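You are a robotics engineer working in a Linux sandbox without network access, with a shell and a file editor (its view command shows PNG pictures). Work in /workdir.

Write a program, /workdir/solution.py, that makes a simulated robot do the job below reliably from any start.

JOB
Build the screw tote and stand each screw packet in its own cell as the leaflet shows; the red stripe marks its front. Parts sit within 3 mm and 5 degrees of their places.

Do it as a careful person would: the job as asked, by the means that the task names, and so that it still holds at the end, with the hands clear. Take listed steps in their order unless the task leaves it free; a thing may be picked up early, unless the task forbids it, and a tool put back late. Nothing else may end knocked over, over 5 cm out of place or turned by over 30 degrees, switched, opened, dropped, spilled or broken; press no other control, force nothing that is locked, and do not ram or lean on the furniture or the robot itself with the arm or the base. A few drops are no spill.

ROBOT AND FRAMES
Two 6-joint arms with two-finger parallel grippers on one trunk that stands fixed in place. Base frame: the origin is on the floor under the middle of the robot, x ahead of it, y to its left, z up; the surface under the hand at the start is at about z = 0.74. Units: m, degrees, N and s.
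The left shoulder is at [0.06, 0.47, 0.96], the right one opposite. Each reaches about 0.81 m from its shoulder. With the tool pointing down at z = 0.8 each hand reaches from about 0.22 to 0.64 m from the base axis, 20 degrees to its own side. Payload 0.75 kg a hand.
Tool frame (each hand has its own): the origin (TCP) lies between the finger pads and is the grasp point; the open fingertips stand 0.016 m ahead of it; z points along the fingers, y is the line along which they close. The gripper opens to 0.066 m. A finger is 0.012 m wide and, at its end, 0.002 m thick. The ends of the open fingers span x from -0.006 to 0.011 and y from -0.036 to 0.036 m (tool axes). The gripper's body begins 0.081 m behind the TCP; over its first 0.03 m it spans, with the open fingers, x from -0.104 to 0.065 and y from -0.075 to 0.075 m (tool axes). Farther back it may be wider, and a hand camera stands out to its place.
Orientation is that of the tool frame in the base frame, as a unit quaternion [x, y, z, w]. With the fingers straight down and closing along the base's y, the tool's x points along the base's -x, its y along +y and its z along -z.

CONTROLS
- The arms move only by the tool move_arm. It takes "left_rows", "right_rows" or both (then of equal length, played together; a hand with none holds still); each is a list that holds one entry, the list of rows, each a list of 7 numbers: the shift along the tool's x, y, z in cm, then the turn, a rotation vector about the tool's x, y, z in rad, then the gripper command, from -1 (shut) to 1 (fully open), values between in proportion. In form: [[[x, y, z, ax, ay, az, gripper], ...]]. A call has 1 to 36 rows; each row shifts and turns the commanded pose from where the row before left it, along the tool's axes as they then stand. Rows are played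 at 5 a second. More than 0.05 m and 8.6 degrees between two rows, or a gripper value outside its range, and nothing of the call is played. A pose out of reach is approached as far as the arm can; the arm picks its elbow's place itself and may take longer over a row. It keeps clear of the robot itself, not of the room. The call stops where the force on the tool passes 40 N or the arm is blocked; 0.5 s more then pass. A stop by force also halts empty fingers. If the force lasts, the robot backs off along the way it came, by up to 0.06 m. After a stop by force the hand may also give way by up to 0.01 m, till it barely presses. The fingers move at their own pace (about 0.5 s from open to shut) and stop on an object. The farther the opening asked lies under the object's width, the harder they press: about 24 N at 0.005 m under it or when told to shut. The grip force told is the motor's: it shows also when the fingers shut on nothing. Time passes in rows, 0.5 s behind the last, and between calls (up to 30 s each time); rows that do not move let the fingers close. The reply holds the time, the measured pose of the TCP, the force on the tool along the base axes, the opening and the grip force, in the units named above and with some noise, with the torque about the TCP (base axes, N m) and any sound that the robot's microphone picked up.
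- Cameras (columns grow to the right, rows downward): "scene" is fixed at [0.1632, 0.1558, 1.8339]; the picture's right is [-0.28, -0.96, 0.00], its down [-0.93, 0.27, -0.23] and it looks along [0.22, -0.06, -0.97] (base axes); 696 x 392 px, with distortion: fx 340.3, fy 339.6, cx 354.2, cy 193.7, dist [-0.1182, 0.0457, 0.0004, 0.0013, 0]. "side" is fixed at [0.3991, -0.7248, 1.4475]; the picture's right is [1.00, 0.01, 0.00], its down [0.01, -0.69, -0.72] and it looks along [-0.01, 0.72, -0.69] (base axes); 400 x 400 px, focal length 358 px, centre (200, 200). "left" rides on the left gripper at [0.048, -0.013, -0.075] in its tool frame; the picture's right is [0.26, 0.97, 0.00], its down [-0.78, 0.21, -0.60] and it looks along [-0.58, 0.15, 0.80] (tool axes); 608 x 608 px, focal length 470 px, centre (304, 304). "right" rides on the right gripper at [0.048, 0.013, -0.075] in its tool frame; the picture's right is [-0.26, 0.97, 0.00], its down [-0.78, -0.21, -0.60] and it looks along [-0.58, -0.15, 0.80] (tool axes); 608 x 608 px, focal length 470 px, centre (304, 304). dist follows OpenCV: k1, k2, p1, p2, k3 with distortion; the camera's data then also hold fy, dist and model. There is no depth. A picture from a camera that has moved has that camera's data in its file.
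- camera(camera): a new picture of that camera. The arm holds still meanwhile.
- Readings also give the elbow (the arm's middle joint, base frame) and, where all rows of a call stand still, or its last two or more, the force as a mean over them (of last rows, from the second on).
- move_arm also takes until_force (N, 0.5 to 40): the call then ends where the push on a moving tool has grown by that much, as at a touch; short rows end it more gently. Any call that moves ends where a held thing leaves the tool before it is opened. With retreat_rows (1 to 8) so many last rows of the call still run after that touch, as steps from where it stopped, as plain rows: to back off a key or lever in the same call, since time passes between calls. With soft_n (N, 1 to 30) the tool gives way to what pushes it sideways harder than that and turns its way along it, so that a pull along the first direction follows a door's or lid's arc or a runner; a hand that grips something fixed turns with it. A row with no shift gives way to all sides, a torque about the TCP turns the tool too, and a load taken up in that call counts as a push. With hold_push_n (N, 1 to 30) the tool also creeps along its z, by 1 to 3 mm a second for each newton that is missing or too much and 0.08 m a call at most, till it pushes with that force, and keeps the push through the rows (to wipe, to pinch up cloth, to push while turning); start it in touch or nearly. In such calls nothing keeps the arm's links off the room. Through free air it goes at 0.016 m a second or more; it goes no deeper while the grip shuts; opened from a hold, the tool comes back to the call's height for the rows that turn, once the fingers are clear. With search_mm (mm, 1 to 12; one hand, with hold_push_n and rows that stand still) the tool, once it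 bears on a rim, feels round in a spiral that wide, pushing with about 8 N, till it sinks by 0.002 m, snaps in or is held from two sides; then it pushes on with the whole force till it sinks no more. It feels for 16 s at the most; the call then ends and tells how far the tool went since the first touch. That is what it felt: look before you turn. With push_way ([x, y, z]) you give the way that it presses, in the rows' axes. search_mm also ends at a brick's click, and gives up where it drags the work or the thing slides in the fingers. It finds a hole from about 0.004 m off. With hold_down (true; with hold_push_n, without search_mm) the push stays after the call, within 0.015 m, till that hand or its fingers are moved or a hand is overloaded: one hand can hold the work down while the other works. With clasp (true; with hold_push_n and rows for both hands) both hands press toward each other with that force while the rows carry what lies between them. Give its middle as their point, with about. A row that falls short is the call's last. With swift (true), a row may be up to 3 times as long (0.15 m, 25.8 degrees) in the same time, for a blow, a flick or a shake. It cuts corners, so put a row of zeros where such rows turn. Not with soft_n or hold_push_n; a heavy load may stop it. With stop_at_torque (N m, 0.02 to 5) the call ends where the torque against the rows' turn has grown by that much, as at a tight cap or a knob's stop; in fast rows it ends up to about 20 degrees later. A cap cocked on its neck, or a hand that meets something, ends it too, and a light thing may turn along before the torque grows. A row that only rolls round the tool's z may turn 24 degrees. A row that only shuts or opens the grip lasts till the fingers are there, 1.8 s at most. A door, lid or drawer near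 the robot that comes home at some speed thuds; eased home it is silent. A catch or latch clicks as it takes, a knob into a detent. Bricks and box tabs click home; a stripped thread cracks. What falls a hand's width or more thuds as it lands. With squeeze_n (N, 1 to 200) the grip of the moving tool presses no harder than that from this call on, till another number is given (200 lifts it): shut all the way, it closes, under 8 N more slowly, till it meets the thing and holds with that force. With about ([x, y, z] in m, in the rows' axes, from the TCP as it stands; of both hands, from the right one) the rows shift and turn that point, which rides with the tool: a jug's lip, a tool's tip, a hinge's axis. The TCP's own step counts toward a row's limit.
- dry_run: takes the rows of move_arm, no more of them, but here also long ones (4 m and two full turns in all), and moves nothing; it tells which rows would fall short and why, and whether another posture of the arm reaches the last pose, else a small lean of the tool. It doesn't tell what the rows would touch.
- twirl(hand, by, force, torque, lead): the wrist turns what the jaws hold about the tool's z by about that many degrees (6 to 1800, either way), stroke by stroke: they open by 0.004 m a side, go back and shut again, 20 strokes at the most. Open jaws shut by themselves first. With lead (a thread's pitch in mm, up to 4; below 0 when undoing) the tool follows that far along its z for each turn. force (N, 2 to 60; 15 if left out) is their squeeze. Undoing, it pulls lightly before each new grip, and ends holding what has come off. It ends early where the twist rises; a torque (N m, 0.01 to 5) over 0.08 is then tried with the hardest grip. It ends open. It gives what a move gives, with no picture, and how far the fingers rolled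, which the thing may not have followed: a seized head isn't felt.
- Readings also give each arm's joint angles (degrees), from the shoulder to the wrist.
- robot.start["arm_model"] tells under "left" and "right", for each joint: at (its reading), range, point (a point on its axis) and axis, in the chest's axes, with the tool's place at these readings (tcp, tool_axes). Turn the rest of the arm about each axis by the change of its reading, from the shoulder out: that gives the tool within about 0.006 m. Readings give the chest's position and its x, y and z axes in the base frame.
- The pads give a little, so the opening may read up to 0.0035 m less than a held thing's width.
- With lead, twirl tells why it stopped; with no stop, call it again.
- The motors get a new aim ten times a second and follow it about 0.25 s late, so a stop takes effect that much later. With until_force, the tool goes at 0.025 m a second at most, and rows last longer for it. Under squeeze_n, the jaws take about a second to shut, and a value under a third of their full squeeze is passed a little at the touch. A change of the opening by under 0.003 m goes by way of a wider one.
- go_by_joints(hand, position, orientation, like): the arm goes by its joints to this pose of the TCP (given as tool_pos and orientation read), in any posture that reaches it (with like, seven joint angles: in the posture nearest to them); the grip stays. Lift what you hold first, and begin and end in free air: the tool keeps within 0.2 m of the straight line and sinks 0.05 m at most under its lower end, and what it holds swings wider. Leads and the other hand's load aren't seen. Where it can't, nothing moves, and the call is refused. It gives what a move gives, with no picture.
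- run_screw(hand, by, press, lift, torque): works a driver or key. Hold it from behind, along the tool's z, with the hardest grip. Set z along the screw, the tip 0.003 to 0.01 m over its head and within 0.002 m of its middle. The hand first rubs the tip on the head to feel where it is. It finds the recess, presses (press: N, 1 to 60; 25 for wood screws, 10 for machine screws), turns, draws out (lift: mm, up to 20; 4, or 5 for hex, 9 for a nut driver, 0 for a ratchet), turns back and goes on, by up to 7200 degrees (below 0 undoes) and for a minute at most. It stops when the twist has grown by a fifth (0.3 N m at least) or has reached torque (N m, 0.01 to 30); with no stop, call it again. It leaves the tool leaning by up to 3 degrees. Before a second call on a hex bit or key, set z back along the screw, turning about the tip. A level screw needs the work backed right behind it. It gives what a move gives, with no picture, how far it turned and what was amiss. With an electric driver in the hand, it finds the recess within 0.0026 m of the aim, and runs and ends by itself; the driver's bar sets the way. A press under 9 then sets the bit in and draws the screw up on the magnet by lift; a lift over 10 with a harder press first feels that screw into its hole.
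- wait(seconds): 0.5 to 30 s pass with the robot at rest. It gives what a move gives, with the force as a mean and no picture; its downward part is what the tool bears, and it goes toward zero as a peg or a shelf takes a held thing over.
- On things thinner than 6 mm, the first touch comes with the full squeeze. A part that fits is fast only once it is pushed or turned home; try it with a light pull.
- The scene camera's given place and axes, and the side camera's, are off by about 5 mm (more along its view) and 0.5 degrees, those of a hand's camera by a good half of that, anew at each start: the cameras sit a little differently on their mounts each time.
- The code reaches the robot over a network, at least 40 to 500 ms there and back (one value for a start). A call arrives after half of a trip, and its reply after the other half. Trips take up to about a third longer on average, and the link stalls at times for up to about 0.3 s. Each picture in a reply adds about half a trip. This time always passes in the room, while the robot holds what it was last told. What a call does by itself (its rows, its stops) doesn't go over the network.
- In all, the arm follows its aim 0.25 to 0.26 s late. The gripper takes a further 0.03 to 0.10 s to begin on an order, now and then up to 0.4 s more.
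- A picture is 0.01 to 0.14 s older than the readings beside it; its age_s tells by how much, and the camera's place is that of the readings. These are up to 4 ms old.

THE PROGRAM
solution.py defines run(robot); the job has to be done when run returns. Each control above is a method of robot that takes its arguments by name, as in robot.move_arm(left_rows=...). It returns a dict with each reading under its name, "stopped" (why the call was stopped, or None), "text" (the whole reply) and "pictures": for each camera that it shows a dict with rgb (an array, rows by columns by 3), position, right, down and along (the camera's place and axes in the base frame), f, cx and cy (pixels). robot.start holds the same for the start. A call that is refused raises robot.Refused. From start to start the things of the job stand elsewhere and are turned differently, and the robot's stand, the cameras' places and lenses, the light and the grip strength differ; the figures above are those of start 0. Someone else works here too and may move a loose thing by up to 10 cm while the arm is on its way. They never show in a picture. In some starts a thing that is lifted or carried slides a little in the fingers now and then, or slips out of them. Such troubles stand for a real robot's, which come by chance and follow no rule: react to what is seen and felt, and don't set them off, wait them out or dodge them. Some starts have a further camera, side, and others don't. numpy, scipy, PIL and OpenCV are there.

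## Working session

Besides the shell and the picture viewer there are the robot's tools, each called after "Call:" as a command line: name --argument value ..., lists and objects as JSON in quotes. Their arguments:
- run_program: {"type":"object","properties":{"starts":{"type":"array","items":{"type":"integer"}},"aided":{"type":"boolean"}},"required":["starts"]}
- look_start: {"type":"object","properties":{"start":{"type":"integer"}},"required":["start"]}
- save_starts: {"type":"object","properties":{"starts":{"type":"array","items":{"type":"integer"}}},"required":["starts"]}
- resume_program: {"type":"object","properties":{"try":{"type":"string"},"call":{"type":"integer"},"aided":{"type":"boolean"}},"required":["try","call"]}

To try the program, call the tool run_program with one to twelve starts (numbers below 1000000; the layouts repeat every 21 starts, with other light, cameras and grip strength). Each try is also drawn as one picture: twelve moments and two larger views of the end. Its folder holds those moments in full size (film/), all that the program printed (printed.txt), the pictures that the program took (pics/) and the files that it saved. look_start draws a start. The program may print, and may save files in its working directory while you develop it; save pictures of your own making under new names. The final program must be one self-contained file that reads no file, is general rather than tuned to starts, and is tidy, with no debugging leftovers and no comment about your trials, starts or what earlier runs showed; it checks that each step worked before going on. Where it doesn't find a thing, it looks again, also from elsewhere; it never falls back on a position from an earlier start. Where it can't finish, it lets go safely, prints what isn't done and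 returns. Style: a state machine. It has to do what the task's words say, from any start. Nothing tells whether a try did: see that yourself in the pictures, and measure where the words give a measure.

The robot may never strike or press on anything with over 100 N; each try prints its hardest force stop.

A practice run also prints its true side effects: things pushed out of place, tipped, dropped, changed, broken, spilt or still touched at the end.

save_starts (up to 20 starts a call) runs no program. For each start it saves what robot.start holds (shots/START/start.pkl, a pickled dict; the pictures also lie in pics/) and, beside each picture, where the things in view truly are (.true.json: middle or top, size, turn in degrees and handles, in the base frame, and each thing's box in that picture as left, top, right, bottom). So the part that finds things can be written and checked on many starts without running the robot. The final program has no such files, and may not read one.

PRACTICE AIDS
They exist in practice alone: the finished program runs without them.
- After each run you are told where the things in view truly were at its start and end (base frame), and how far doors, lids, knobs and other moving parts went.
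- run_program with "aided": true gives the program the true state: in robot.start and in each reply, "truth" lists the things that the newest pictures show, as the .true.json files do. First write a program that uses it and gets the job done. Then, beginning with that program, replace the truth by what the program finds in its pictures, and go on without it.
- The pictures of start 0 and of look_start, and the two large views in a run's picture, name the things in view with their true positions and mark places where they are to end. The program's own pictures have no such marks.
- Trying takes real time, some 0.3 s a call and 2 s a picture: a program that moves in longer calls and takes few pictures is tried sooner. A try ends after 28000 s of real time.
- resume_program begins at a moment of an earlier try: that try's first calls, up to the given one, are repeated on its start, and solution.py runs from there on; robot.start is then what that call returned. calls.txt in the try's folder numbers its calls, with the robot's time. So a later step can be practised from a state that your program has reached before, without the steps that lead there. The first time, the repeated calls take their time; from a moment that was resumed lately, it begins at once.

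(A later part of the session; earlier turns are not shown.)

```bash
cd /workdir; ./lg 026_start100018 960 990 'STATE|TROUBLE|sight|PLAN|rows[0-9][0-9]'; echo; ./lg 026_start100020 592 620 'STATE|TROUBLE|sight|PLAN|rows[0-9][0-9]'; echo;  ./lg 026_start100020 850 880 'STATE|TROUBLE|sight|PLAN'; echo;  ./lg 026_start100020 1035 1090 'STATE|TROUBLE|sight|PLAN'; echo; ./lg 026_start100023 818 850 'STATE|TROUBLE|sight|PLAN'; cat runs/026_start1000{16,18,20,23}/printed.txt; sed -n 500,510p runs/026_start100006/calls.txt | cut -c1-250
```

```text
[965 1662] STATE set_down red packet
[967 1666] TROUBLE the right arm stopped: stopped in row 10 (right hand): the held thing left the tool; the commanded pose is now the measured one ['s
[967 1666] STATE recover red packet
[967 1666] STATE choose red packet
[968 1666] STATE search red packet
[968 1666] STATE survey red packet
[969 1672] move left rows21 to [201.1 667.9 1050.1] err [0.9 -2 -0.2] dq [-0.14 -0.02 0.05 -0.36 0.25 -0.21] w 0.0661
[971 1678] move right rows21 to [200.2 -668.5 1048.1] err [0.3 1.5 -1.8] dq [0.26 0.13 0.24 -0 0.1 0.26] w 0.0
[972 1678] sight@972 red packet 0.80 [385.91 -340.18 740 ]
[973 1682] move right rows14 to [362.2 -383.8 838 ] err [-0.9 1.5 -1.9] dq [0.25 0.32 0.09 0.2 -0.17 0.13] w 0.0
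[976 1684] sight@976 red packet 0.61 [386.04 -339.19 740 ]
[976 1684] STATE choose red packet
[977 1684] PLAN red packet right from [386 -339 773.] to [500 30 740.] lean 30 30 at [0 0 52.] w 0.042 final False (np.float64(9.3), np.int64(1)) 0.4s
[977 1684] STATE pick red packet
[978 1690] move right rows17 to [388.7 -372 845.5] err [1.8 0.8 0.7] dq [0.09 0.1 -0.3 0.13 0.02 -0.11] w 0.0661
[987 1701] STATE set_down red packet
[989 1707] move right rows14 to [492.8 21.5 824.8] err [-2.5 -0.5 -1.4] dq [0.06 -0.01 0.11 0.23 0.51 -0.21] w 0.0413

[595 1096] STATE insert rail
[597 1099] TROUBLE the left arm stopped: stopped in row 1 (left hand): the held thing left the tool; the commanded pose is now the measured one ['inse
[597 1099] STATE recover rail
[597 1099] STATE choose rail
[598 1099] STATE search rail
[598 1099] STATE survey rail
[600 1104] move left rows12 to [198.3 669.9 1047.6] err [-1.6 0.1 -2 ] dq [0.52 0.27 0.17 -0.22 0.17 0.43] w 0.0
[601 1110] move right rows24 to [200.7 -670.3 1047.3] err [0.7 -0.4 -3 ] dq [0.19 0.47 0.18 -0.12 -0.2 0.12] w 0.0659
[602 1110] sight@602 rail 0.78 [412.44 593.52 740 ]
[603 1114] move left rows11 to [392.5 536.3 849.2] err [0.3 2.7 0.6] dq [0.46 -0.08 -0.02 0.07 -0.14 0.37] w 0.0
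[606 1116] STATE choose rail
[607 1116] PLAN rail left from [410 596 748.] to [362 131 803.] lean 0 0 at [-20 0 8.] w 0.022 final True (np.float64(1.4), np.int64(0)) 0.1s
[607 1116] STATE pick rail
[617 1130] STATE insert rail
[619 1139] move left rows31 to [338.9 131.6 858.7] err [0 0.4 -1.9] dq [-0.02 0.06 0.32 0.15 -0.49 -0.18] w 0.0209

[856 1516] STATE set_down orange packet
[857 1518] TROUBLE the right arm stopped: stopped in row 7 (right hand): the held thing left the tool; the commanded pose is now the measured one ['se
[857 1518] STATE recover orange packet
[857 1518] STATE choose orange packet
[858 1518] STATE search orange packet
[858 1518] STATE survey orange packet
[862 1527] sight@862 orange packet 0.67 [480.5 -254.46 740 ]
[866 1536] sight@866 orange packet 0.58 [480.23 -257.6 740 ]
[866 1536] STATE choose orange packet
[867 1536] PLAN orange packet right from [480 -258 773.] to [520 -20 740.] lean 15 15 at [0 0 52.] w 0.052000000000000005 final False (np.float64(11.4
[867 1536] STATE pick orange packet
[876 1551] STATE set_down orange packet

[1040 1841] STATE set_down blue packet
[1043 1855] TROUBLE the left arm stopped: stopped in row 12 (left hand): the held thing left the tool; the commanded pose is now the measured one ['se
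[1043 1855] STATE recover blue packet
[1043 1855] STATE choose blue packet
[1044 1855] STATE search blue packet
[1044 1855] STATE survey blue packet
[1048 1867] sight@1048 blue packet 0.64 [404.56 229.57 740 ]
[1052 1875] sight@1052 blue packet 0.54 [404.62 230.76 740 ]
[1052 1875] STATE choose blue packet
[1053 1875] PLAN blue packet left from [405 231 773.] to [391 92 759.] lean 0 0 at [0 -10 60.] w 0.052000000000000005 final True (np.float64(5.4), np.
[1053 1875] STATE pick blue packet
[1062 1890] STATE insert blue packet
[1078 1918] STATE choose blue packet
[1079 1918] PLAN purple packet right from [480 -371 773.] to [392 -41 759.] lean 0 0 at [0 -10 60.] w 0.052000000000000005 final True (np.float64(4.4)
[1079 1918] STATE pick purple packet
[1089 1934] STATE insert purple packet

[823 1556] STATE insert orange packet
[825 1561] TROUBLE the right arm stopped: stopped in row 14 (right hand): the held thing left the tool; the commanded pose is now the measured one ['i
[825 1561] STATE recover orange packet
[825 1561] STATE choose orange packet
[826 1561] STATE search orange packet
[826 1561] STATE survey orange packet
[830 1572] sight@830 orange packet 0.71 [549.75 -170.08 740 ]
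[834 1581] sight@834 orange packet 0.57 [550.21 -168.99 740 ]
[834 1581] STATE choose orange packet
[835 1581] PLAN orange packet right from [550 -169 773.] to [370 24 758.] lean 0 0 at [0 0 52.] w 0.052000000000000005 final True (np.float64(5.0), np
[835 1581] STATE pick orange packet
[844 1597] STATE insert orange packet
The tote is built and filled.
The tote is built and filled.
The tote is built and filled.
The tote is built and filled.
500 905.0 s move_arm
501 906.1 s move_arm
502 907.1 s move_arm
503 909.1 s move_arm
504 914.9 s move_arm
505 917.4 s move_arm
506 917.5 s camera
507 918.4 s go_by_joints
508 923.2 s move_arm
509 926.2 s move_arm
510 926.2 s camera
```

```bash
cd /workdir; cat mont.py; ls runs/026_start100006/ | grep -E "^o05[0-2]"; ls runs/026_start100006/pics | head -3; cat dev.py; cat src/b_parts.py
```

```text
import sys,cv2,numpy as np
def mont(ims,cols,scale=1,out='v/m.png',labels=None):
    ims=[cv2.imread(i) if isinstance(i,str) else i for i in ims]
    ims=[cv2.resize(i,None,fx=scale,fy=scale,interpolation=cv2.INTER_CUBIC if scale>1 else cv2.INTER_AREA) for i in ims]
    h=max(i.shape[0] for i in ims);w=max(i.shape[1] for i in ims)
    rows=(len(ims)+cols-1)//cols
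    M=np.zeros((rows*h,cols*w,3),np.uint8)
    for k,i in enumerate(ims):
        M[k//cols*h:k//cols*h+i.shape[0],k%cols*w:k%cols*w+i.shape[1]]=i
        if labels: cv2.putText(M,str(labels[k]),(k%cols*w+3,k//cols*h+16),0,0.55,(0,255,255),2)
    cv2.imwrite(out,M)
if __name__=='__main__':
    mont(sys.argv[4:],int(sys.argv[2]),float(sys.argv[3]),sys.argv[1])
o0507.jpg
o0511.jpg
o0515.jpg
o0518.jpg
o0521.jpg
o0522.jpg
o0525.jpg
000_left.json
000_left.png
000_right.json
"""offline helpers: from dev import *"""
import glob,pickle,json,sys,time,types
import numpy as np,cv2
from mont import mont
def source(dev=False): return '\n\n'.join(open(f).read() for f in sorted(glob.glob('/workdir/src/[a-w]_*.py')))
S=types.ModuleType('sol');sys.modules['sol']=S
open('/tmp/sol.py','w').write(source()+'\n\n'+open('/workdir/src/x_draw.py').read());exec(compile(open('/tmp/sol.py').read(),'/tmp/sol.py','exec'),S.__dict__)
globals().update({k:v for k,v in S.__dict__.items() if not k.startswith('__')})
np.set_printoptions(linewidth=200,suppress=True,precision=2)
class Fake:
    class Refused(Exception): pass
    def __init__(s,start): s.start=start
import os
def picfile(run,n):
    """the picture taken by log call n"""
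    calls=[l.split() for l in open(f'{run}/calls.txt')];k=sum(c[3]=='camera' for c in calls[:n-1+FIRST(run)])-sum(c[3]=='camera' for c in calls[:FIRST(run)])
    fs=sorted((f for f in glob.glob(f'{run}/pics/*.png') if not os.path.basename(f).startswith('000')),key=lambda f:int(os.path.basename(f).split('_')[0]))
    return fs[k-1]
def FIRST(run): return 0
def snap(run,n):
    if not run.startswith('runs'): run=glob.glob(f'/workdir/runs/{run}*')[0]
    room,frame,pic=thaw(open(f'{run}/v{n:04d}.snap','rb').read())
    vs=sorted(glob.glob(f'{run}/v*.snap'));k=vs.index(f'{run}/v{n:04d}.snap')
    fs=sorted((f for f in glob.glob(f'{run}/pics/*.png')),key=lambda f:int(os.path.basename(f).split('_')[0]))
    pic['rgb']=cv2.imread(fs[k-len(vs)])[...,::-1].copy();return room,room.view(pic,frame)
def top(room,marks=(),name=None):
    im=np.full((560,1100,3),255,np.uint8);P=lambda p:np.c_[550-p[:,1]*700,660-p[:,0]*700].astype(np.int32)
    t=room.table;cv2.polylines(im,[cv2.convexHull(P(grid(t[:,0],t[:,1])))],True,(0,0,0))
    for a in room.arms:
        cv2.circle(im,tuple(map(int,P(a.shoulder[None])[0])),int(.595*700),(200,200,200))
        m,r=a.balls(a.joints,a.width)
        for c,k in zip(P(m),r): cv2.circle(im,tuple(map(int,c)),int(k*700),(230,230,230))
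    C=dict(red=(0,0,255),orange=(0,128,255),yellow=(0,200,200),green=(0,160,0),blue=(255,0,0),purple=(200,0,160))
    for sh,po in [(t.shape,t.pose) for t in room.present]+[room.leaflet]:
        for c in carry(po,sh.corners).reshape(-1,8,3): cv2.polylines(im,[cv2.convexHull(P(c))],True,C.get(sh.tint,(40,70,110)),1,cv2.LINE_AA)
    for c in P(np.array(marks).reshape(-1,3)): cv2.circle(im,tuple(map(int,c)),2,(0,0,0),-1)
    if name: cv2.imwrite(name,im)
    return im
import traceback as _T
sys.excepthook=lambda t,e,tb:print('EXC',repr(e)[:200],[f'{f.name}:{f.line[:70]}' for f in _T.extract_tb(tb)][-2:])
# ---------------------------------------------------------------------------------------------
# The kit: shapes (given in mm) and their places on the tote's floor
# ---------------------------------------------------------------------------------------------

# Lowest hue, highest hue and least saturation of each material.
TINTS = {'red': (-14, 13, .45), 'orange': (15, 33, .6), 'yellow': (41, 68, .5), 'green': (95, 160, .28),
         'blue': (205, 238, .33), 'purple': (248, 300, .28), 'pine': (31, 62, .25), 'brown': (15, 34, .27),
         'wood': (15, 55, .27)}
COLOURS = tuple(TINTS)[:6]
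HALF_TURN = about(2, math.pi)


def rectangle(half_x, half_y, x=0, y=0):
    return [(x - half_x, y - half_y), (x + half_x, y - half_y), (x + half_x, y + half_y), (x - half_x, y + half_y)]


def circle(radius, x=0, y=0):
    return [(x + radius * math.cos(a), y + radius * math.sin(a)) for a in np.arange(10) * 36 * DEG]


def mirrored(right_half):
    return list(right_half) + [(-x, y) for x, y in reversed(right_half)]


class Shape:
    """Edges to fit, tinted points to recognise, boxes to keep clear of and spots to pinch."""

    def __init__(self, kind, tint, symmetries=(), lying=(), step=5):
        self.kind, self.tint, self.step = kind, tint, step
        self.name = f'{tint} packet' if kind == 'packet' else kind
        self.turns = [IDENTITY, *symmetries]
        self.attitudes = [IDENTITY] + [about(axis, math.pi / 2) for axis in lying]
        self.facings = [IDENTITY]           # the ways round that differ only in small marks
        self.edges = np.zeros((0, 4, 3))    # point, tangent and the normals of the two faces
        self.radius = np.zeros(0)           # of the outline of a round peg
        self.segment = np.zeros(0, int)
        self.boxes = np.zeros((0, 2, 3))    # middle and half size
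        self.paint = np.zeros((0, 3))
        self.paint_tint = np.zeros(0, int)
        self.pinches = []

    def edge(self, a, b, normal_a, normal_b, radius=0):
        a, b = np.array(a, float), np.array(b, float)
        length = norm(b - a)
        count = max(round(length / self.step), min(3, round(length / 2.5)), 1)
        rows = [[(a + (b - a) * (i + .7) / (count + .4)) * MM, unit(b - a), normal_a, normal_b] for i in range(count)]
        self.edges = np.concatenate([self.edges, rows])
        self.radius = np.r_[self.radius, [radius * MM] * count]
        self.segment = np.r_[self.segment, [self.segment.max(initial=-1) + 1] * count]

    def prism(self, outline, low, high, axes=(X, Y, Z), caps=(-1, 1), sides=True):
        """The edges of an outline (anticlockwise; a hole's clockwise) drawn out along the third axis."""
        corners, up = np.array(outline, float) @ np.array(axes[:2]), axes[2]
        for a, b, c in zip(corners, np.roll(corners, -1, 0), np.roll(corners, -2, 0)):
            out, next_out = np.cross(unit(b - a), up), np.cross(unit(c - b), up)
            for cap in caps:
                level = up * (high if cap > 0 else low)
                self.edge(a + level, b + level, cap * up, out)
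            if sides and np.cross(out, next_out) @ up > .9:
                self.edge(b + up * low, b + up * high, out, next_out)
        return self

    def hole(self, outline, low, high, caps=(1,), axes=(X, Y, Z)):
        return self.prism(outline[::-1], low, high, axes, caps, sides=False)

    def tinted(self, points, tint):
        self.paint = np.concatenate([self.paint, points * MM])
        self.paint_tint = np.r_[self.paint_tint, [list(TINTS).index(tint)] * len(points)]
        return self

    def box(self, half_x, half_y, low, high, y=0, painted=True):
        middle, half = np.array([0, y, (low + high) / 2]), np.array([half_x, half_y, (high - low) / 2])
        self.boxes = np.concatenate([self.boxes, [[middle * MM, half * MM]]])
        counts = np.round(np.sqrt(half / 1.8)).astype(int)
        points = middle + half * grid(*[(2 * np.arange(n) + 1) / n - 1 for n in counts])
        return self.tinted(points, self.tint) if painted else self

    def block(self, half_x, half_y, low, high, caps=(-1, 1)):
        return self.prism(rectangle(half_x, half_y), low, high, caps=caps).box(half_x, half_y, low, high)

    def pinch(self, points, closing, width, cost=0.0):
        self.pinches += [(np.array(p) * MM, closing, width * MM, cost) for p in points]
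        return self

    def add(self, other, pose, hidden):
        """Takes in another shape, less the points that are hidden."""
        edges, boxes = rotate(pose, other.edges), np.abs(rotate(pose, other.boxes))
        edges[:, 0], boxes[:, 0] = carry(pose, other.edges[:, 0]), carry(pose, other.boxes[:, 0])
        paint = carry(pose, other.paint)
        edge_shown, paint_shown = ~hidden(edges[:, 0]), ~hidden(paint) & (other.paint[:, 2] >= other.middle[2])
        self.edges = np.concatenate([self.edges, edges[edge_shown]])
        self.radius = np.r_[self.radius, other.radius[edge_shown]]
        self.boxes = np.concatenate([self.boxes, boxes])
        self.paint = np.concatenate([self.paint, paint[paint_shown]])
        self.paint_tint = np.r_[self.paint_tint, other.paint_tint[paint_shown]]

    def corners(self):
        return (self.boxes[:, :1] + self.boxes[:, 1:] * grid(*[(-1, 1)] * 3)).reshape(-1, 3)

    def middle(self):
        return (self.corners.min(0) + self.corners.max(0)) / 2

    def size(self):
        return norm(self.corners - self.middle, axis=1).max()

    def symmetries(self):
        return shift(self.middle) @ np.array(self.turns) @ shift(-self.middle)

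    def nearest(self, pose, other):
        """Of the poses that look like this one, that which is turned least against the other."""
        return max(pose @ self.symmetries, key=lambda twin: np.sum(twin[:3, :3] * other[:3, :3]))

    def resting(self, attitude, spot, level=TABLE_Z):
        """The pose with this attitude whose middle is over the spot and whose foot is on the level."""
        height = level - rotate(attitude, self.corners - self.middle)[..., 2].min(-1)
        return shift(spot * [1, 1, 0] + np.multiply.outer(height, Z)) @ attitude @ shift(-self.middle)


POST_X, POST_Y, SLOT_X, CELL_X, CELL_Y = 107, 62, 33, 66.5, 28
TENON, POST_TOP, PEG_TOP, SLOT_DEPTH, RACK_FOOT, RACK_PITCH = 13.7, 44.3, 63.3, 10, 8, 40
HOLDER_HOLES, HOLDER_HEIGHT = (-82.5, -27.5, 27.5, 82.5), 20
UPRIGHT = (X, Z, -Y)
ANY_WAY_UP = [about(axis, math.pi) for axis in range(3)]


def floor_shape():
    shape = Shape('floor', 'pine', step=7).prism(rectangle(125, 80), -14, 0, caps=(1,)).box(125, 80, -18, 0)
    for x, y in grid((-POST_X, POST_X), (-POST_Y, POST_Y)):
        shape.hole(rectangle(7.3, 7.3, x, y), 0, 0)
    for x in (-SLOT_X, SLOT_X):
        shape.hole(rectangle(3.3, 58.5, x), 0, 0)
    for a, b in itertools.pairwise([(-50, -80, 0), (-50, -68.5, 0), (50, -68.5, 0), (50, -80, 0)]):
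        shape.edge(a, b, Z, Z)
    for y in (0, 20, 38):
        shape.pinch({(0, -y, -1.5), (0, y, -1.5)}, X, 2 * SLOT_X - 6.6, y / 200)
    return shape.tinted(grid(range(-35, 36, 10), (-77, -75, -73), [0]), 'red')


def post_shape():
    """The grooves face +x and +y."""
    gap, root = 3.5, 6
    body = [(-11, -11), (11, -11), (11, -gap), (root, -gap), (root, gap), (11, gap),
            (11, 11), (gap, 11), (gap, root), (-gap, root), (-gap, 11), (-11, 11)]
    shape = Shape('post', 'brown', lying=[0], step=4).prism(body, 0, POST_TOP).box(11, 11, 0, POST_TOP)
    shape.facings = about(2, np.arange(4) * math.pi / 2)
    shape.block(7, 7, -TENON, 0, caps=(-1,)).box(2.8, 2.8, POST_TOP, PEG_TOP)
    for radius in (-4, 4):
        shape.edge((0, 0, POST_TOP), (0, 0, PEG_TOP - 2), 0 * Z, 0 * Z, radius)
    for closing in (X, Y):
        shape.pinch([(0, 0, 30)], closing, 22).pinch([(0, 0, 38), (0, 0, 8)], closing, 22, .6)
    for angle in np.arange(0, 180, 22.5) * DEG:
        shape.pinch([(0, 0, POST_TOP + 8)], rotate(about(2, angle), X), 8, 3)
    return shape


def board_shape(kind, tint, half, height, top=(), symmetries=ANY_WAY_UP):
    outline = mirrored([(half - 3, 0), (half, 3), (half, height - 3), (half - 3, height), *top])
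    shape = Shape(kind, tint, symmetries, [0]).prism(outline, -3, 3, UPRIGHT, sides=False).box(half, 3, 0, height)
    for x in np.arange(13 if top else 0, half - 8, 15):
        shape.pinch({(side * x, 0, z) for side in (-1, 1) for z in (13, height - 13)}, Y, 6, (x / 45) ** 2)
    return shape


def handle_shape():
    outline = mirrored([(27.3, 0), (29.3, 2), (29.3, 21.7), (36.7, 21.7), (36.7, 2), (38.7, 0), (103, 0), (103, 43),
                        (92.6, 43), (62.7, 105.5), (48.7, 115.4)])
    shape = Shape('handle', 'brown', [HALF_TURN], [0]).prism(outline, -3, 3, UPRIGHT, sides=False)
    for y, (z, normal) in itertools.product((-3, 3), ((72.5, Z), (97.6, -Z))):
        shape.edge((-28, y, z), (28, y, z), Y * y / 3, normal)
    shape.box(103, 3, 0, 44).box(85, 3, 44, 73).box(70, 3, 73, 98, painted=False).box(58, 3, 98, 115.4)
    shape.pinch([(0, 0, 104)], Y, 6).pinch([(-30, 0, 104), (30, 0, 104)], Y, 6, .6)
    return shape.pinch([(side * x, 0, z) for side in (-1, 1) for x, z in ((56, 88), (70, 58), (88, 25))], Y, 6, 2)


def rail_shape():
    shape = Shape('rail', 'brown', ANY_WAY_UP, [0]).block(74, 11, 0, 16)
    for x in (-POST_Y, POST_Y):
        shape.hole(circle(4.8, x), 0, 16, caps=(-1, 1))
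    for x in (0, -20, 20, -45, 45):
        shape.pinch([(x, 0, 8)], Y, 22, (x / 35) ** 2).pinch([(x, 0, 8)], Z, 16, (x / 35) ** 2)
    return shape.pinch([(0, 0, 4), (0, 0, 12)], Y, 22, 1)


def packet_shape(colour):
    shape = Shape('packet', colour, [HALF_TURN], [0, 1]).block(26, 21, 0, 66)
    shape.facings = [IDENTITY, raised(about(1, math.pi), .066)]
    for z, cost in ((54, 1), (60.5, .3), (63.5, 8)):
        shape.pinch([(0, y, z) for y in (-10, 10)], X, 52, cost)
    for z in (14, 33, 52):
        shape.pinch([(0, 0, z)], X, 52).pinch([(0, 0, z)], Y, 42)
    return shape


def holder_shape():
    shape = Shape('holder', 'pine', [HALF_TURN], step=7).block(105, 20, 0, HOLDER_HEIGHT)
    for x in HOLDER_HOLES:
        shape.hole(rectangle(8, 8, x), 0, HOLDER_HEIGHT)
    return shape.pinch([(0, 0, 10)], Y, 40).pinch([(-40, 0, 10), (40, 0, 10)], Y, 40, 1)


FLOOR, POST, HANDLE, RAIL, HOLDER = floor_shape(), post_shape(), handle_shape(), rail_shape(), holder_shape()
LONG_WALL, SHORT_WALL = board_shape('long wall', 'pine', 100.5, 44), board_shape('short wall', 'pine', 55.5, 44)
DIVIDER = board_shape('divider', 'brown', 58, 52.4, [(5.7, 52.4), (3.7, 50.4), (3.7, 30.6)], [HALF_TURN])
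BOARDS = (LONG_WALL, SHORT_WALL, DIVIDER, HANDLE)
PACKETS = {colour: packet_shape(colour) for colour in COLOURS}
RACK = Shape('rack', 'wood').box(50, 136, 0, 23)
HOLDER_SLOTS = [(POST, pose) for pose in shift(grid(HOLDER_HOLES, [0], [HOLDER_HEIGHT]) * MM)]
RACK_SLOTS = [(shape, shift(np.array([0, (i - 3) * RACK_PITCH, RACK_FOOT]) * MM)) for i, shape in
              enumerate([LONG_WALL, LONG_WALL, SHORT_WALL, SHORT_WALL, DIVIDER, DIVIDER, HANDLE])]
```

```bash
cd /workdir; r=runs/026_start100006; python3 mont.py v/m.png 2 0.8 $r/o0511.jpg $r/o0515.jpg $r/o0518.jpg $r/o0521.jpg
```

```text
(no output)
```

View /workdir/v/m.png

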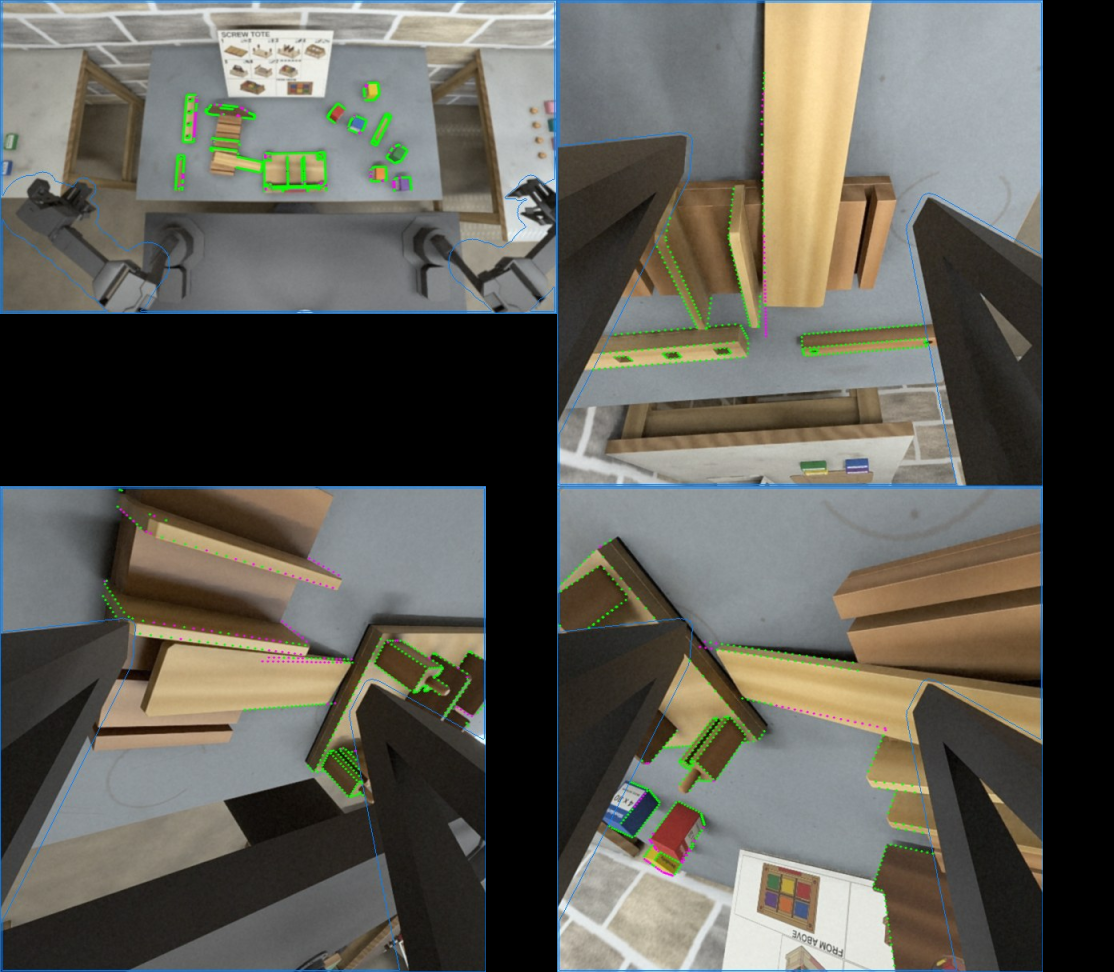

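```bash
cd /workdir
cat src/d_vision.py; ./lg 026_start100021 60 235 'STATE (ma|ch|se)|TROUBLE|PLAN' | head -30
```

```text
# ---------------------------------------------------------------------------------------------
# Pictures
# ---------------------------------------------------------------------------------------------

DIRECTIONS = 8


def sample(image, pixels, how=cv2.INTER_LINEAR):
    flat = pixels.reshape(len(pixels), -1, 2).astype(np.float32)
    values = cv2.remap(image, flat, None, how, borderMode=cv2.BORDER_REPLICATE)
    return values.reshape(pixels.shape[:-1] + image.shape[2:])


def some(count, most):
    return np.unique(np.linspace(0, count - 1, min(count, most)).astype(int))


def anneal(guesses, rate, shake, blurs, count):
    """Random search: rates the guesses ever more sharply and breeds new ones from the best."""
    for blur in blurs[:-1]:
        best = guesses[np.argsort(-rate(guesses, blur))[:count // 25]]
        guesses = np.concatenate([best, shake(np.repeat(best, 24, 0), blur)])
    scores = rate(guesses, blurs[-1])
    return guesses[scores.argmax()], scores.max()


class View:
    """One picture with its camera, its tints and its edges."""

    def __init__(self, picture, frame):
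        self.frame = frame
        self.focal = np.array([picture['f'], picture.get('fy', picture['f'])])
        self.centre = np.array([picture['cx'], picture['cy']]) - .5
        self.distortion = picture.get('dist')
        self.raw = cv2.GaussianBlur(np.asarray(picture['rgb'], np.float32), (0, 0), .7)
        self.limit = np.array(self.raw.shape[1::-1]) - 1
        self.covered = np.pad(np.zeros(self.limit[::-1] - 5, np.uint8), 3, constant_values=1)

    def cover(self, points, margin, mask=None):
        """Marks the outline of these points as hidden."""
        local = carry(inverse(self.frame.pose), points)
        if local[:, 2].max() > .01:
            local[:, 2] = np.maximum(local[:, 2], .004)
            hull = cv2.convexHull(self.project(local).round().astype(np.int32))
            mask = self.covered if mask is None else mask
            cv2.fillConvexPoly(mask, hull, 1)
            cv2.polylines(mask, [hull], True, 1, max(1, 2 * margin))

    def cover_balls(self, centres, radii):
        local = carry(inverse(self.frame.pose), centres)
        for point, radius in zip(local, radii):
            if point[2] > .4 * norm(point):
                size = self.focal[0] * radius * norm(point) / point[2] ** 2
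                cv2.circle(self.covered, self.project(point).round().astype(int), int(size) + 2, 1, -1)

    def balance(self, table_points):
        """Scales the colours so that the table, which shows at these points, gets its usual grey."""
        pixels = self.pixels(table_points)
        pixels = pixels[self.shows(pixels)]
        colours = sample(self.raw, pixels) if len(pixels) > 30 else self.raw[::8, ::8].reshape(-1, 3)
        grey = colours[np.ptp(colours, axis=1) <= .3 * colours.max(1)]
        table = np.median(grey, 0) if len(grey) > 10 else np.array([120, 128, 131])
        self.image = (self.raw * [.47, .5, .515] / np.maximum(table, 10)).astype(np.float32)
        hue, self.saturation, self.value = cv2.split(cv2.cvtColor(self.image, cv2.COLOR_RGB2HSV))
        self.hue = (hue + 30) % 360 - 30
        self.tints = np.array([(self.hue > low) & (self.hue < high) & (self.saturation > least) & (self.value > .07)
                               for low, high, least in TINTS.values()])

    def tint(self, name):
        return self.tints[list(TINTS).index(name)]

    def edge_distance(self):
        """For each direction, how far each pixel is from an edge that runs that way."""
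        image = np.sqrt(self.image)
        along_x, along_y = cv2.Sobel(image, -1, 1, 0), cv2.Sobel(image, -1, 0, 1)
        strongest = (along_x ** 2 + along_y ** 2).argmax(2)[..., None]
        along_x, along_y = (np.take_along_axis(g, strongest, 2)[..., 0] * 1000 for g in (along_x, along_y))
        least = max(45, 3.2 * np.median(np.hypot(along_x, along_y)[::4, ::4]))
        edges = cv2.Canny(along_x.astype(np.int16), along_y.astype(np.int16), least, 1.8 * least, L2gradient=True) > 0
        direction = np.arctan2(along_y[edges], along_x[edges]) * DIRECTIONS / math.pi
        fields = []
        for i in range(DIRECTIONS):
            blank = np.ones(edges.shape, np.uint8)
            blank[edges] = np.abs((direction - i + DIRECTIONS / 2) % DIRECTIONS - DIRECTIONS / 2) > .9
            fields.append(cv2.distanceTransform(blank, cv2.DIST_L2, 3))
        return np.minimum(fields, 1000)

    def project(self, local):
        flat = local[..., :2] / np.maximum(local[..., 2:], 1e-3)
        if self.distortion is not None:
            k1, k2, p1, p2, k3 = self.distortion
            flat = np.clip(flat, -2, 2)
            square = dot(flat, flat)[..., None]
            skew = 2 * (flat @ [p2, p1])[..., None]
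            flat = flat * (1 + square * (k1 + square * (k2 + square * k3)) + skew) + square * [p2, p1]
        return flat * self.focal + self.centre

    def pixels(self, points):
        return self.project(carry(inverse(self.frame.pose), points))

    def ground(self, pixels, height):
        """Where the rays through these pixels meet a level."""
        matrix = np.array([[self.focal[0], 0, self.centre[0]], [0, self.focal[1], self.centre[1]], [0, 0, 1]])
        distortion = None if self.distortion is None else np.array(self.distortion, float)
        flat = cv2.undistortPoints(np.array(pixels, float).reshape(-1, 1, 2), matrix, distortion)[:, 0]
        pose = self.frame.pose
        rays = rotate(pose, np.c_[flat, np.ones(len(flat))])
        return pose[:3, 3] + rays * ((height - pose[2, 3]) / np.minimum(rays[:, 2], -1e-3))[:, None]

    def index(self, pixels):
        whole = np.clip(pixels + .5, 0, self.limit).astype(np.intp)
        return whole[..., 1], whole[..., 0]

    def shows(self, pixels):
        return self.covered[self.index(pixels)] == 0

    def nearness(self, pixels, normals, blur):
        """One on an edge that runs across the normal, falling to zero away from it."""
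        direction = np.round(np.arctan2(normals[..., 1], normals[..., 0]) * DIRECTIONS / math.pi).astype(int)
        return 1 / (1 + (self.edge_distance[(direction % DIRECTIONS, *self.index(pixels))] / blur) ** 2)

    def outline(self, shape, poses, chosen=slice(None)):
        """A shape's edge points in the camera's axes, their normals in the picture, whether they
        face the camera, and on which side the shape lies (zero where it is on both)."""
        local = inverse(self.frame.pose) @ poses
        edges, radius = shape.edges[chosen], shape.radius[chosen]
        points, tangents = carry(local, edges[:, 0]), rotate(local, edges[:, 1])
        sight = unit(inverse(local)[..., None, :3, 3] - edges[:, 0])
        across = unit(np.cross(tangents, points))
        first, second = dot(sight, edges[:, 2]), dot(sight, edges[:, 3])
        most, least = np.maximum(first, second), np.minimum(first, second)
        distinct = least * 6 * MM * self.focal[0] > np.minimum(2.5 * points[..., 2], 1.2)
        faces = (most > .05) & ((least < 0) | distinct) | (radius != 0)
        faces &= (np.abs(dot(sight, edges[:, 1])) < .96) & (points[..., 2] > .02)
        side = np.sign(dot(across, rotate(local, edges[:, 2] + edges[:, 3]))) * (least < 0) + np.sign(radius)
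        return points + radius[:, None] * across, unit(across[..., :2]), faces, side

    def visible(self, shape, pose, solids):
        """The numbers of the edge points that nothing hides."""
        points, _, faces, _ = self.outline(shape, pose)
        chosen = np.flatnonzero(faces & self.shows(self.project(points)))
        camera = self.frame.pose
        return chosen[~solids.hide(camera[:3, 3], carry(camera, points[chosen]))]

    def painted(self, thing, others):
        """The share of a thing that should show, and the share of that which has its tint."""
        points = carry(thing.pose, thing.shape.paint)
        pixels = self.pixels(points)
        shown = self.shows(pixels) & ~others.hide(self.frame.pose[:3, 3], points)
        right = self.tints[(thing.shape.paint_tint, *self.index(pixels))]
        return shown.mean(), right[shown].sum() / max(shown.sum(), 1)

    def groove(self, pose, solids):
        """Above zero if a groove shows on the +x face of a post at this pose, below zero if none does."""
        eye = self.frame.pose[:3, 3]
        sight = unit(carry(inverse(pose), eye) - [.011, 0, .03])
        total = 0
        for rims, along, weight in ((grid([11], (-3.5, 3.5), range(5, 42, 4)), Z, 2.5 * sight[0] - .3),
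                                    (grid((7.7, 8.6, 9.5), (-3.5, 3.5), [POST_TOP]), X, min(sight[2] - .4, .5))):
            points = carry(pose, rims * MM)
            pixels = self.pixels(points)
            normals = unit(self.pixels(points + rotate(pose, along) * MM) - pixels)[:, ::-1] * [1, -1]
            distance, found = self.trace(pixels, normals, 2, .035)
            shown = self.shows(pixels) & ~solids.hide(eye, points)
            total += np.clip(weight, 0, 1) * np.mean(shown * ((found & (np.abs(distance) < 1.2)) - .35))
        return 2 * total

    def trace(self, pixels, normals, reach, least=.017):
        """How far along each normal the nearest clear edge lies, and whether there is one."""
        steps = np.arange(-reach - 1, reach + 1.1, .5)
        line = pixels[:, None] + steps[:, None] * normals[:, None]
        sideways = (normals[:, ::-1] * [1, -1])[:, None]
        profile = sum(sample(self.image, line + k * sideways, cv2.INTER_CUBIC) for k in (-1.2, 0, 1.2)) / 3
        slope = norm(profile[:, 2:] - profile[:, :-2], axis=2)
        before, here, after = slope[:, :-2], slope[:, 1:-1], slope[:, 2:]
        contrast = here / (norm(profile[:, 2:-2], axis=2) + .25)
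        peak = (here >= before) & (here >= after) & (contrast > least)
        merit = peak * np.sqrt(np.minimum(contrast, .12)) * np.exp(-(steps[2:-2] / reach) ** 2)
        best = np.arange(len(pixels)), merit.argmax(1)
        bend = np.minimum(before[best] - 2 * here[best] + after[best], -1e-9)
        return steps[2:-2][best[1]] + np.clip(.25 * (before[best] - after[best]) / bend, -.25, .25), peak[best]

    def search(self, shape, guesses, taken, tumble=False, count=750):
        """The best pose of a shape near any of the guesses, and its score. Taken pixels tell nothing."""
        edges, dabs = some(len(shape.edges), 170), some(len(shape.paint), 70)
        pixel = np.median(norm(guesses[:, :3, 3] - self.frame.pose[:3, 3], axis=1)) / self.focal[0]
        unknown = (self.covered | taken) > 0

        def rate(poses, blur):
            points, normals, faces, side = self.outline(shape, poses, edges)
            pixels = self.project(points)
            weight = faces * (.5 + .5 * np.abs(side))
            near = np.where(unknown[self.index(pixels)], .3, self.nearness(pixels, normals, blur))
            at = self.index(self.pixels(carry(poses, shape.paint[dabs])))
            filled = np.where(unknown[at], .35, self.tints[(shape.paint_tint[dabs], *at)])
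            return dot(near, weight) / (weight.sum(1) + 1e-9) * filled.mean(1)

        def shake(poses, blur):
            steps = RANDOM.normal(size=(len(poses), 6)) * blur * pixel * (1 if tumble else np.array([1, 1, 0, 0, 0, 1]))
            arm = rotate(poses, shape.corners - shape.middle)
            steps[:, 3:] /= np.sqrt((dot(arm, arm)[..., None] - arm ** 2).max(1))
            middle = carry(poses, shape.middle)
            return shift(middle) @ motion(steps) @ shift(-middle) @ poses

        first = max(2.5, .14 * shape.size / pixel)
        return anneal(guesses, rate, shake, np.geomspace(first, 1.2, 9 if tumble else 5), count)


class Fit:
    """Fits the edges of some things to one picture, within what the belief allows."""

    def __init__(self, view, things, scenery):
        self.view, self.things, self.belief = view, things, view.frame.belief
        self.scenery = [thing for thing in scenery if thing not in things]
        self.start = self.belief.mean.copy()
        jacobian = np.vstack([thing.relative_jacobian(view.frame) for thing in things])
        values, vectors = np.linalg.eigh(jacobian @ self.belief.cov @ jacobian.T)
        sigmas = np.sqrt(np.maximum(values, 1e-12))
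        self.root = (vectors * sigmas).reshape(len(things), 6, -1)
        self.gain = self.belief.cov @ jacobian.T @ vectors / sigmas
        self.state = np.zeros(len(values))      # in standard deviations
        self.cov = np.eye(len(values))
        self.shares = {thing: (0, 0.0) for thing in things}
        self.count, self.quality = 0, 0.0
        try:
            if self.select() and self.capture():
                self.refine()
        finally:
            self.belief.mean = self.start.copy()

    def move_to(self, state):
        self.state = state
        self.belief.mean = self.start + self.gain @ state

    def select(self):
        solids = Solids.of(self.scenery + self.things)
        self.chosen = [self.view.visible(thing.shape, thing.pose, solids) for thing in self.things]
        self.count = sum(map(len, self.chosen))
        return self.count >= 10

    def flow(self, thing, root, points):
        """The pixels of points in the camera's axes, and how they move with the state."""
        local = inverse(self.view.frame.pose) @ thing.pose
        axes = local[:3, :3].T[:, None]
        moves = np.concatenate([axes + 0 * points, np.cross(axes, points - local[:3, 3])])
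        pixels = self.view.project(points)
        return pixels, np.moveaxis(self.view.project(points + 1e-5 * moves) - pixels, 0, -1) / 1e-5 @ root

    def edges(self):
        rows = []
        for number, (thing, root, chosen) in enumerate(zip(self.things, self.root, self.chosen)):
            points, normals, _, side = self.view.outline(thing.shape, thing.pose, chosen)
            segment = thing.shape.segment[chosen]
            rows.append((*self.flow(thing, root, points), normals, side, np.bincount(segment)[segment],
                         points[:, 2], np.full(len(chosen), number)))
        return map(np.concatenate, zip(*rows))

    def dabs(self):
        rows, camera, solids = [], self.view.frame.pose, Solids.of(self.scenery)
        for thing, root in zip(self.things, self.root):
            points = carry(thing.pose, thing.shape.paint)
            shown = self.view.shows(self.view.pixels(points)) & ~solids.hide(camera[:3, 3], points)
            rows.append((*self.flow(thing, root, carry(inverse(camera), points[shown])), thing.shape.paint_tint[shown]))
        return map(np.concatenate, zip(*rows))

    def capture(self):
        """Searches for the rough fit, where the doubt spans more than a few pixels."""
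        pixels, flow, normals = (a[some(len(a), 130)] for a in itertools.islice(self.edges(), 3))
        _, spans, ways = np.linalg.svd(np.einsum('ni,nik->nk', normals, flow) / math.sqrt(len(flow)), False)
        if spans[0] < 1.3:
            return True
        spans, ways = spans[:8], ways[:8]
        spots, spot_flow, tints = (a[some(len(a), 60)] for a in self.dabs())
        flow, spot_flow = flow @ ways.T, spot_flow @ ways.T

        def rate(states, blur):
            near = self.view.nearness(pixels + np.tensordot(states, flow, (1, 2)), normals, blur).mean(1)
            filled = self.view.tints[(tints, *self.view.index(spots + np.tensordot(states, spot_flow, (1, 2))))]
            return near + .5 * filled.sum(1) / (len(tints) + 3) - .004 * dot(states, states)

        def shake(states, blur):
            return states + RANDOM.normal(size=states.shape) * np.minimum(.5 * blur / (spans + 1e-9), .5)

        first = max(2.0, min(spans[0] / 3, 12))
        guesses = RANDOM.normal(size=(3000 if spans[0] > 5 else 750, len(spans))) * np.minimum(spans / first, 1.2)
        guesses[0] = 0
        best, _ = anneal(guesses, rate, shake, np.geomspace(first, 1.5, 3 + int(2.5 * math.log(first))), 750)
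        self.move_to(best @ ways)
        return self.select()

    def refine(self):
        for reach in (3.5, 2.5, 2, 2):
            pixels, flow, normals, side, peers, depth, owner = self.edges()
            distance, found = self.view.trace(pixels, normals, reach)
            swell = .25 * side[:, None] * (owner[:, None] == np.arange(len(self.things)))
            slopes = np.c_[np.einsum('ni,nik->nk', normals, flow), swell]
            state = np.r_[self.state, np.zeros(len(self.things))]
            wanted = distance + slopes @ state
            trust = found / (.4 ** 2 + peers * (.2 ** 2 + (.06 * MM * self.view.focal[0] / depth) ** 2))
            for scale in (reach / 2, reach / 3, reach / 4):
                weight = trust / (1 + ((wanted - slopes @ state) / scale) ** 2)
                cov = np.linalg.inv(np.eye(len(state)) + slopes.T * weight @ slopes)
                state = cov @ (slopes.T @ (weight * wanted))
            self.move_to(state[:len(self.state)])
        self.cov = cov[:len(self.state), :len(self.state)]
        good = found & (np.abs(wanted - slopes @ state) < np.maximum(.8, .25 * MM * self.view.focal[0] / depth))
        self.quality = good.mean()
        self.shares = {thing: ((owner == i).sum(), good[owner == i].sum() / max((owner == i).sum(), 1))
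                       for i, thing in enumerate(self.things)}

    @property
    def merit(self):
        return self.quality - .003 * self.state @ self.state

    def accept(self):
        self.belief.mean = self.start + self.gain @ self.state
        self.belief.cov -= self.gain @ (np.eye(len(self.cov)) - self.cov) @ self.gain.T
        self.belief.cov = (self.belief.cov + self.belief.cov.T) / 2
[65 162] STATE set_down post
[73 179] STATE make_room post
[74 179] PLAN rail left from [332 77 748.] to [410 510 740.] lean 0 0 at [0 0 8.] w 0.022 final True (np.float64(0.8), np.int64(0)) 1.0s
[81 195] STATE set_down rail
[89 213] STATE make_room rail
[90 213] PLAN blue packet right from [375 -137 773.] to [410 -420 740.] lean 0 0 at [0 0 14.] w 0.052000000000000005 final True (np.float64(0.3), np.i
[94 220] TROUBLE the blue packet has moved ['pick', 'pick']
[95 224] STATE make_room blue packet
[96 224] PLAN blue packet right from [368 -128 773.] to [410 -430 740.] lean 0 0 at [0 0 14.] w 0.052000000000000005 final True (np.float64(0.3), np.i
[103 236] STATE set_down blue packet
[111 253] STATE make_room blue packet
[112 253] PLAN holder left from [407 29 750.] to [590 550 740.] lean 0 0 at [0 0 10.] w 0.04 final True (np.float64(0.7), np.int64(0)) 0.1s
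[120 269] STATE set_down holder
[128 288] STATE make_room holder
[144 322] STATE choose holder
[145 322] PLAN post left from [379 209 779.] to [293 127 758.] lean 0 0 at [0 0 30.] w 0.022 final True (np.float64(0.0), np.int64(0)) 0.3s
[169 374] STATE choose post
[170 374] PLAN post right from [431 -229 778.] to [297 -87 758.] lean 0 0 at [0 0 30.] w 0.022 final True (np.float64(0.0), np.int64(0)) 0.3s
[192 420] STATE choose post
[193 420] PLAN post right from [633 -116 779.] to [421 -85 758.] lean 30 30 at [0 0 30.] w 0.022 final True (np.float64(3.1), np.int64(0)) 0.4s
[223 490] STATE choose post
[224 490] TROUBLE no way is found to seat the post ['choose']
[224 490] STATE choose post
[225 490] TROUBLE no way is found to seat the post ['choose']
[225 490] STATE choose post
[226 490] TROUBLE no way is found to seat the post ['choose']
[226 490] STATE choose post
[227 490] TROUBLE no way is found to seat the post ['choose']
[227 490] STATE choose post
[228 490] TROUBLE no way is found to seat the post ['choose']
```

```bash
cd /workdir; for d in runs/026_start1000[12]*; do grep AUDIT $d/log.txt | sed -E 's/ +/ /g; s/\[ /[/g; s/\. / /g' | awk -v d=${d: -2} '{for(i=1;i<=NF;i++) if($i=="True"||$i=="False"){ if($(i+1)>0.6||$i=="False") print d,$0; break}}' | cut -c1-150; done; cat runs/026_start100016/../026_start100019/printed.txt; ls runs/026_start100019 | grep -vE "^[osv][0-9]"
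```

```text
13 [1043 2168] AUDIT red packet True 0.92 [2.7 0.9 -0.2 0.3 -0.1 1 ] [(41, 0.95), (32, 0.94), (50, 0.98)]
13 [1043 2168] AUDIT purple packet True 0.96 [2.4 1.2 -0 -0.1 0.3 -0.7] [(16, 1.0), (45, 0.91), (8, 0.0)]
13 [1043 2168] AUDIT yellow packet True 0.76 [0.6 -1.9 -0.1 0.6 -0.1 1.1] [(36, 0.97), (6, 0.0), (49, 0.94)]
13 [1084 2244] AUDIT red packet True 0.89 [2.6 0.1 -0 0 0 0.8] [(14, 1.0), (16, 0.56), (21, 0.57)]
13 [1084 2244] AUDIT purple packet True 1.11 [3.2 1.2 -0.1 0.1 -0 -0.7] [(24, 0.79), (45, 0.87), (38, 0.95)]
14 [613 1130] AUDIT short wall True 1.16 [-0 -0 -3.5 0.1 0.6 -0.1] [(0, 0.0), (16, 1.0), (0, 0.0)]
15 [846 1621] AUDIT blue packet True 1.06 [-3.1 1 -0.2 0 0.2 -0.8] [(39, 0.95), (52, 0.71), (39, 0.97)]
16 [698 1290] AUDIT short wall True 1.21 [-0 -0 -3.6 0.1 0.3 -0 ] [(0, 0.0), (15, 1.0), (0, 0.0)]
16 [943 1730] AUDIT purple packet True 0.86 [2.4 -0.8 -0.1 0.3 -0.1 -0.2] [(32, 0.97), (5, 0.0), (46, 0.83)]
17 [1018 1942] AUDIT green packet True 0.93 [2.6 -1.3 -0.1 0 -0.2 -0.3] [(22, 0.82), (44, 0.77), (39, 0.92)]
18 [1069 1844] AUDIT purple packet True 0.79 [2.4 -0.1 -0 -0.2 -0 -0.2] [(34, 0.79), (0, 0.0), (25, 0.96)]
19 [948 1816] AUDIT post True 1.93 [-0.4 0.1 5.8 0.1 0.4 -0.7] [(22, 0.82), (0, 0.0), (0, 0.0)]
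19 [948 1816] AUDIT rail True 0.86 [0.5 2.4 0.1 -1.2 0 0.3] [(30, 0.97), (20, 0.8), (44, 0.93)]
19 [948 1816] AUDIT red packet True 1.43 [-3.8 -2.2 -0.1 -0.2 0.2 -1.4] [(43, 0.91), (3, 0.0), (42, 0.71)]
19 [948 1816] AUDIT green packet True 0.79 [-2.3 0.1 -0.2 0.2 -0.1 0 ] [(22, 1.0), (16, 1.0), (24, 1.0)]
19 [948 1816] AUDIT blue packet True 0.75 [-2 1.1 -0.2 0.3 -0.1 0.3] [(19, 0.84), (43, 0.98), (40, 0.88)]
22 [906 1578] AUDIT rail True 0.72 [1 1.8 -0.2 -0.7 0.1 0 ] [(32, 0.81), (18, 0.94), (50, 0.94)]
22 [906 1578] AUDIT red packet True 1.16 [-3.1 -1.5 -0 0.2 0 0.5] [(27, 0.78), (3, 0.0), (44, 0.59)]
22 [906 1578] AUDIT blue packet True 1.58 [-4.7 1.2 -0.1 0.2 0.2 1.2] [(32, 0.88), (45, 0.76), (39, 0.36)]
22 [906 1578] AUDIT orange packet True 0.74 [-1.9 0.3 -0.1 0.3 -0.5 0.3] [(22, 1.0), (58, 0.93), (42, 0.98)]
22 [937 1631] AUDIT rail True 0.62 [0.8 1.6 0.4 -0.1 0.4 0.1] [(48, 0.88), (55, 0.87), (70, 0.96)]
22 [937 1631] AUDIT red packet True 0.62 [-1.1 -1.5 -0.1 0.1 0 0.4] [(23, 1.0), (17, 0.59), (25, 1.0)]
22 [937 1631] AUDIT blue packet True 1.67 [-4.8 1.2 -0.2 0.4 -0.2 1 ] [(24, 0.88), (48, 0.96), (40, 0.97)]
Not done, not in place: post, red packet
calls.txt
film
film.png
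log.txt
moves.pkl
pics
printed.txt
solution.py
```

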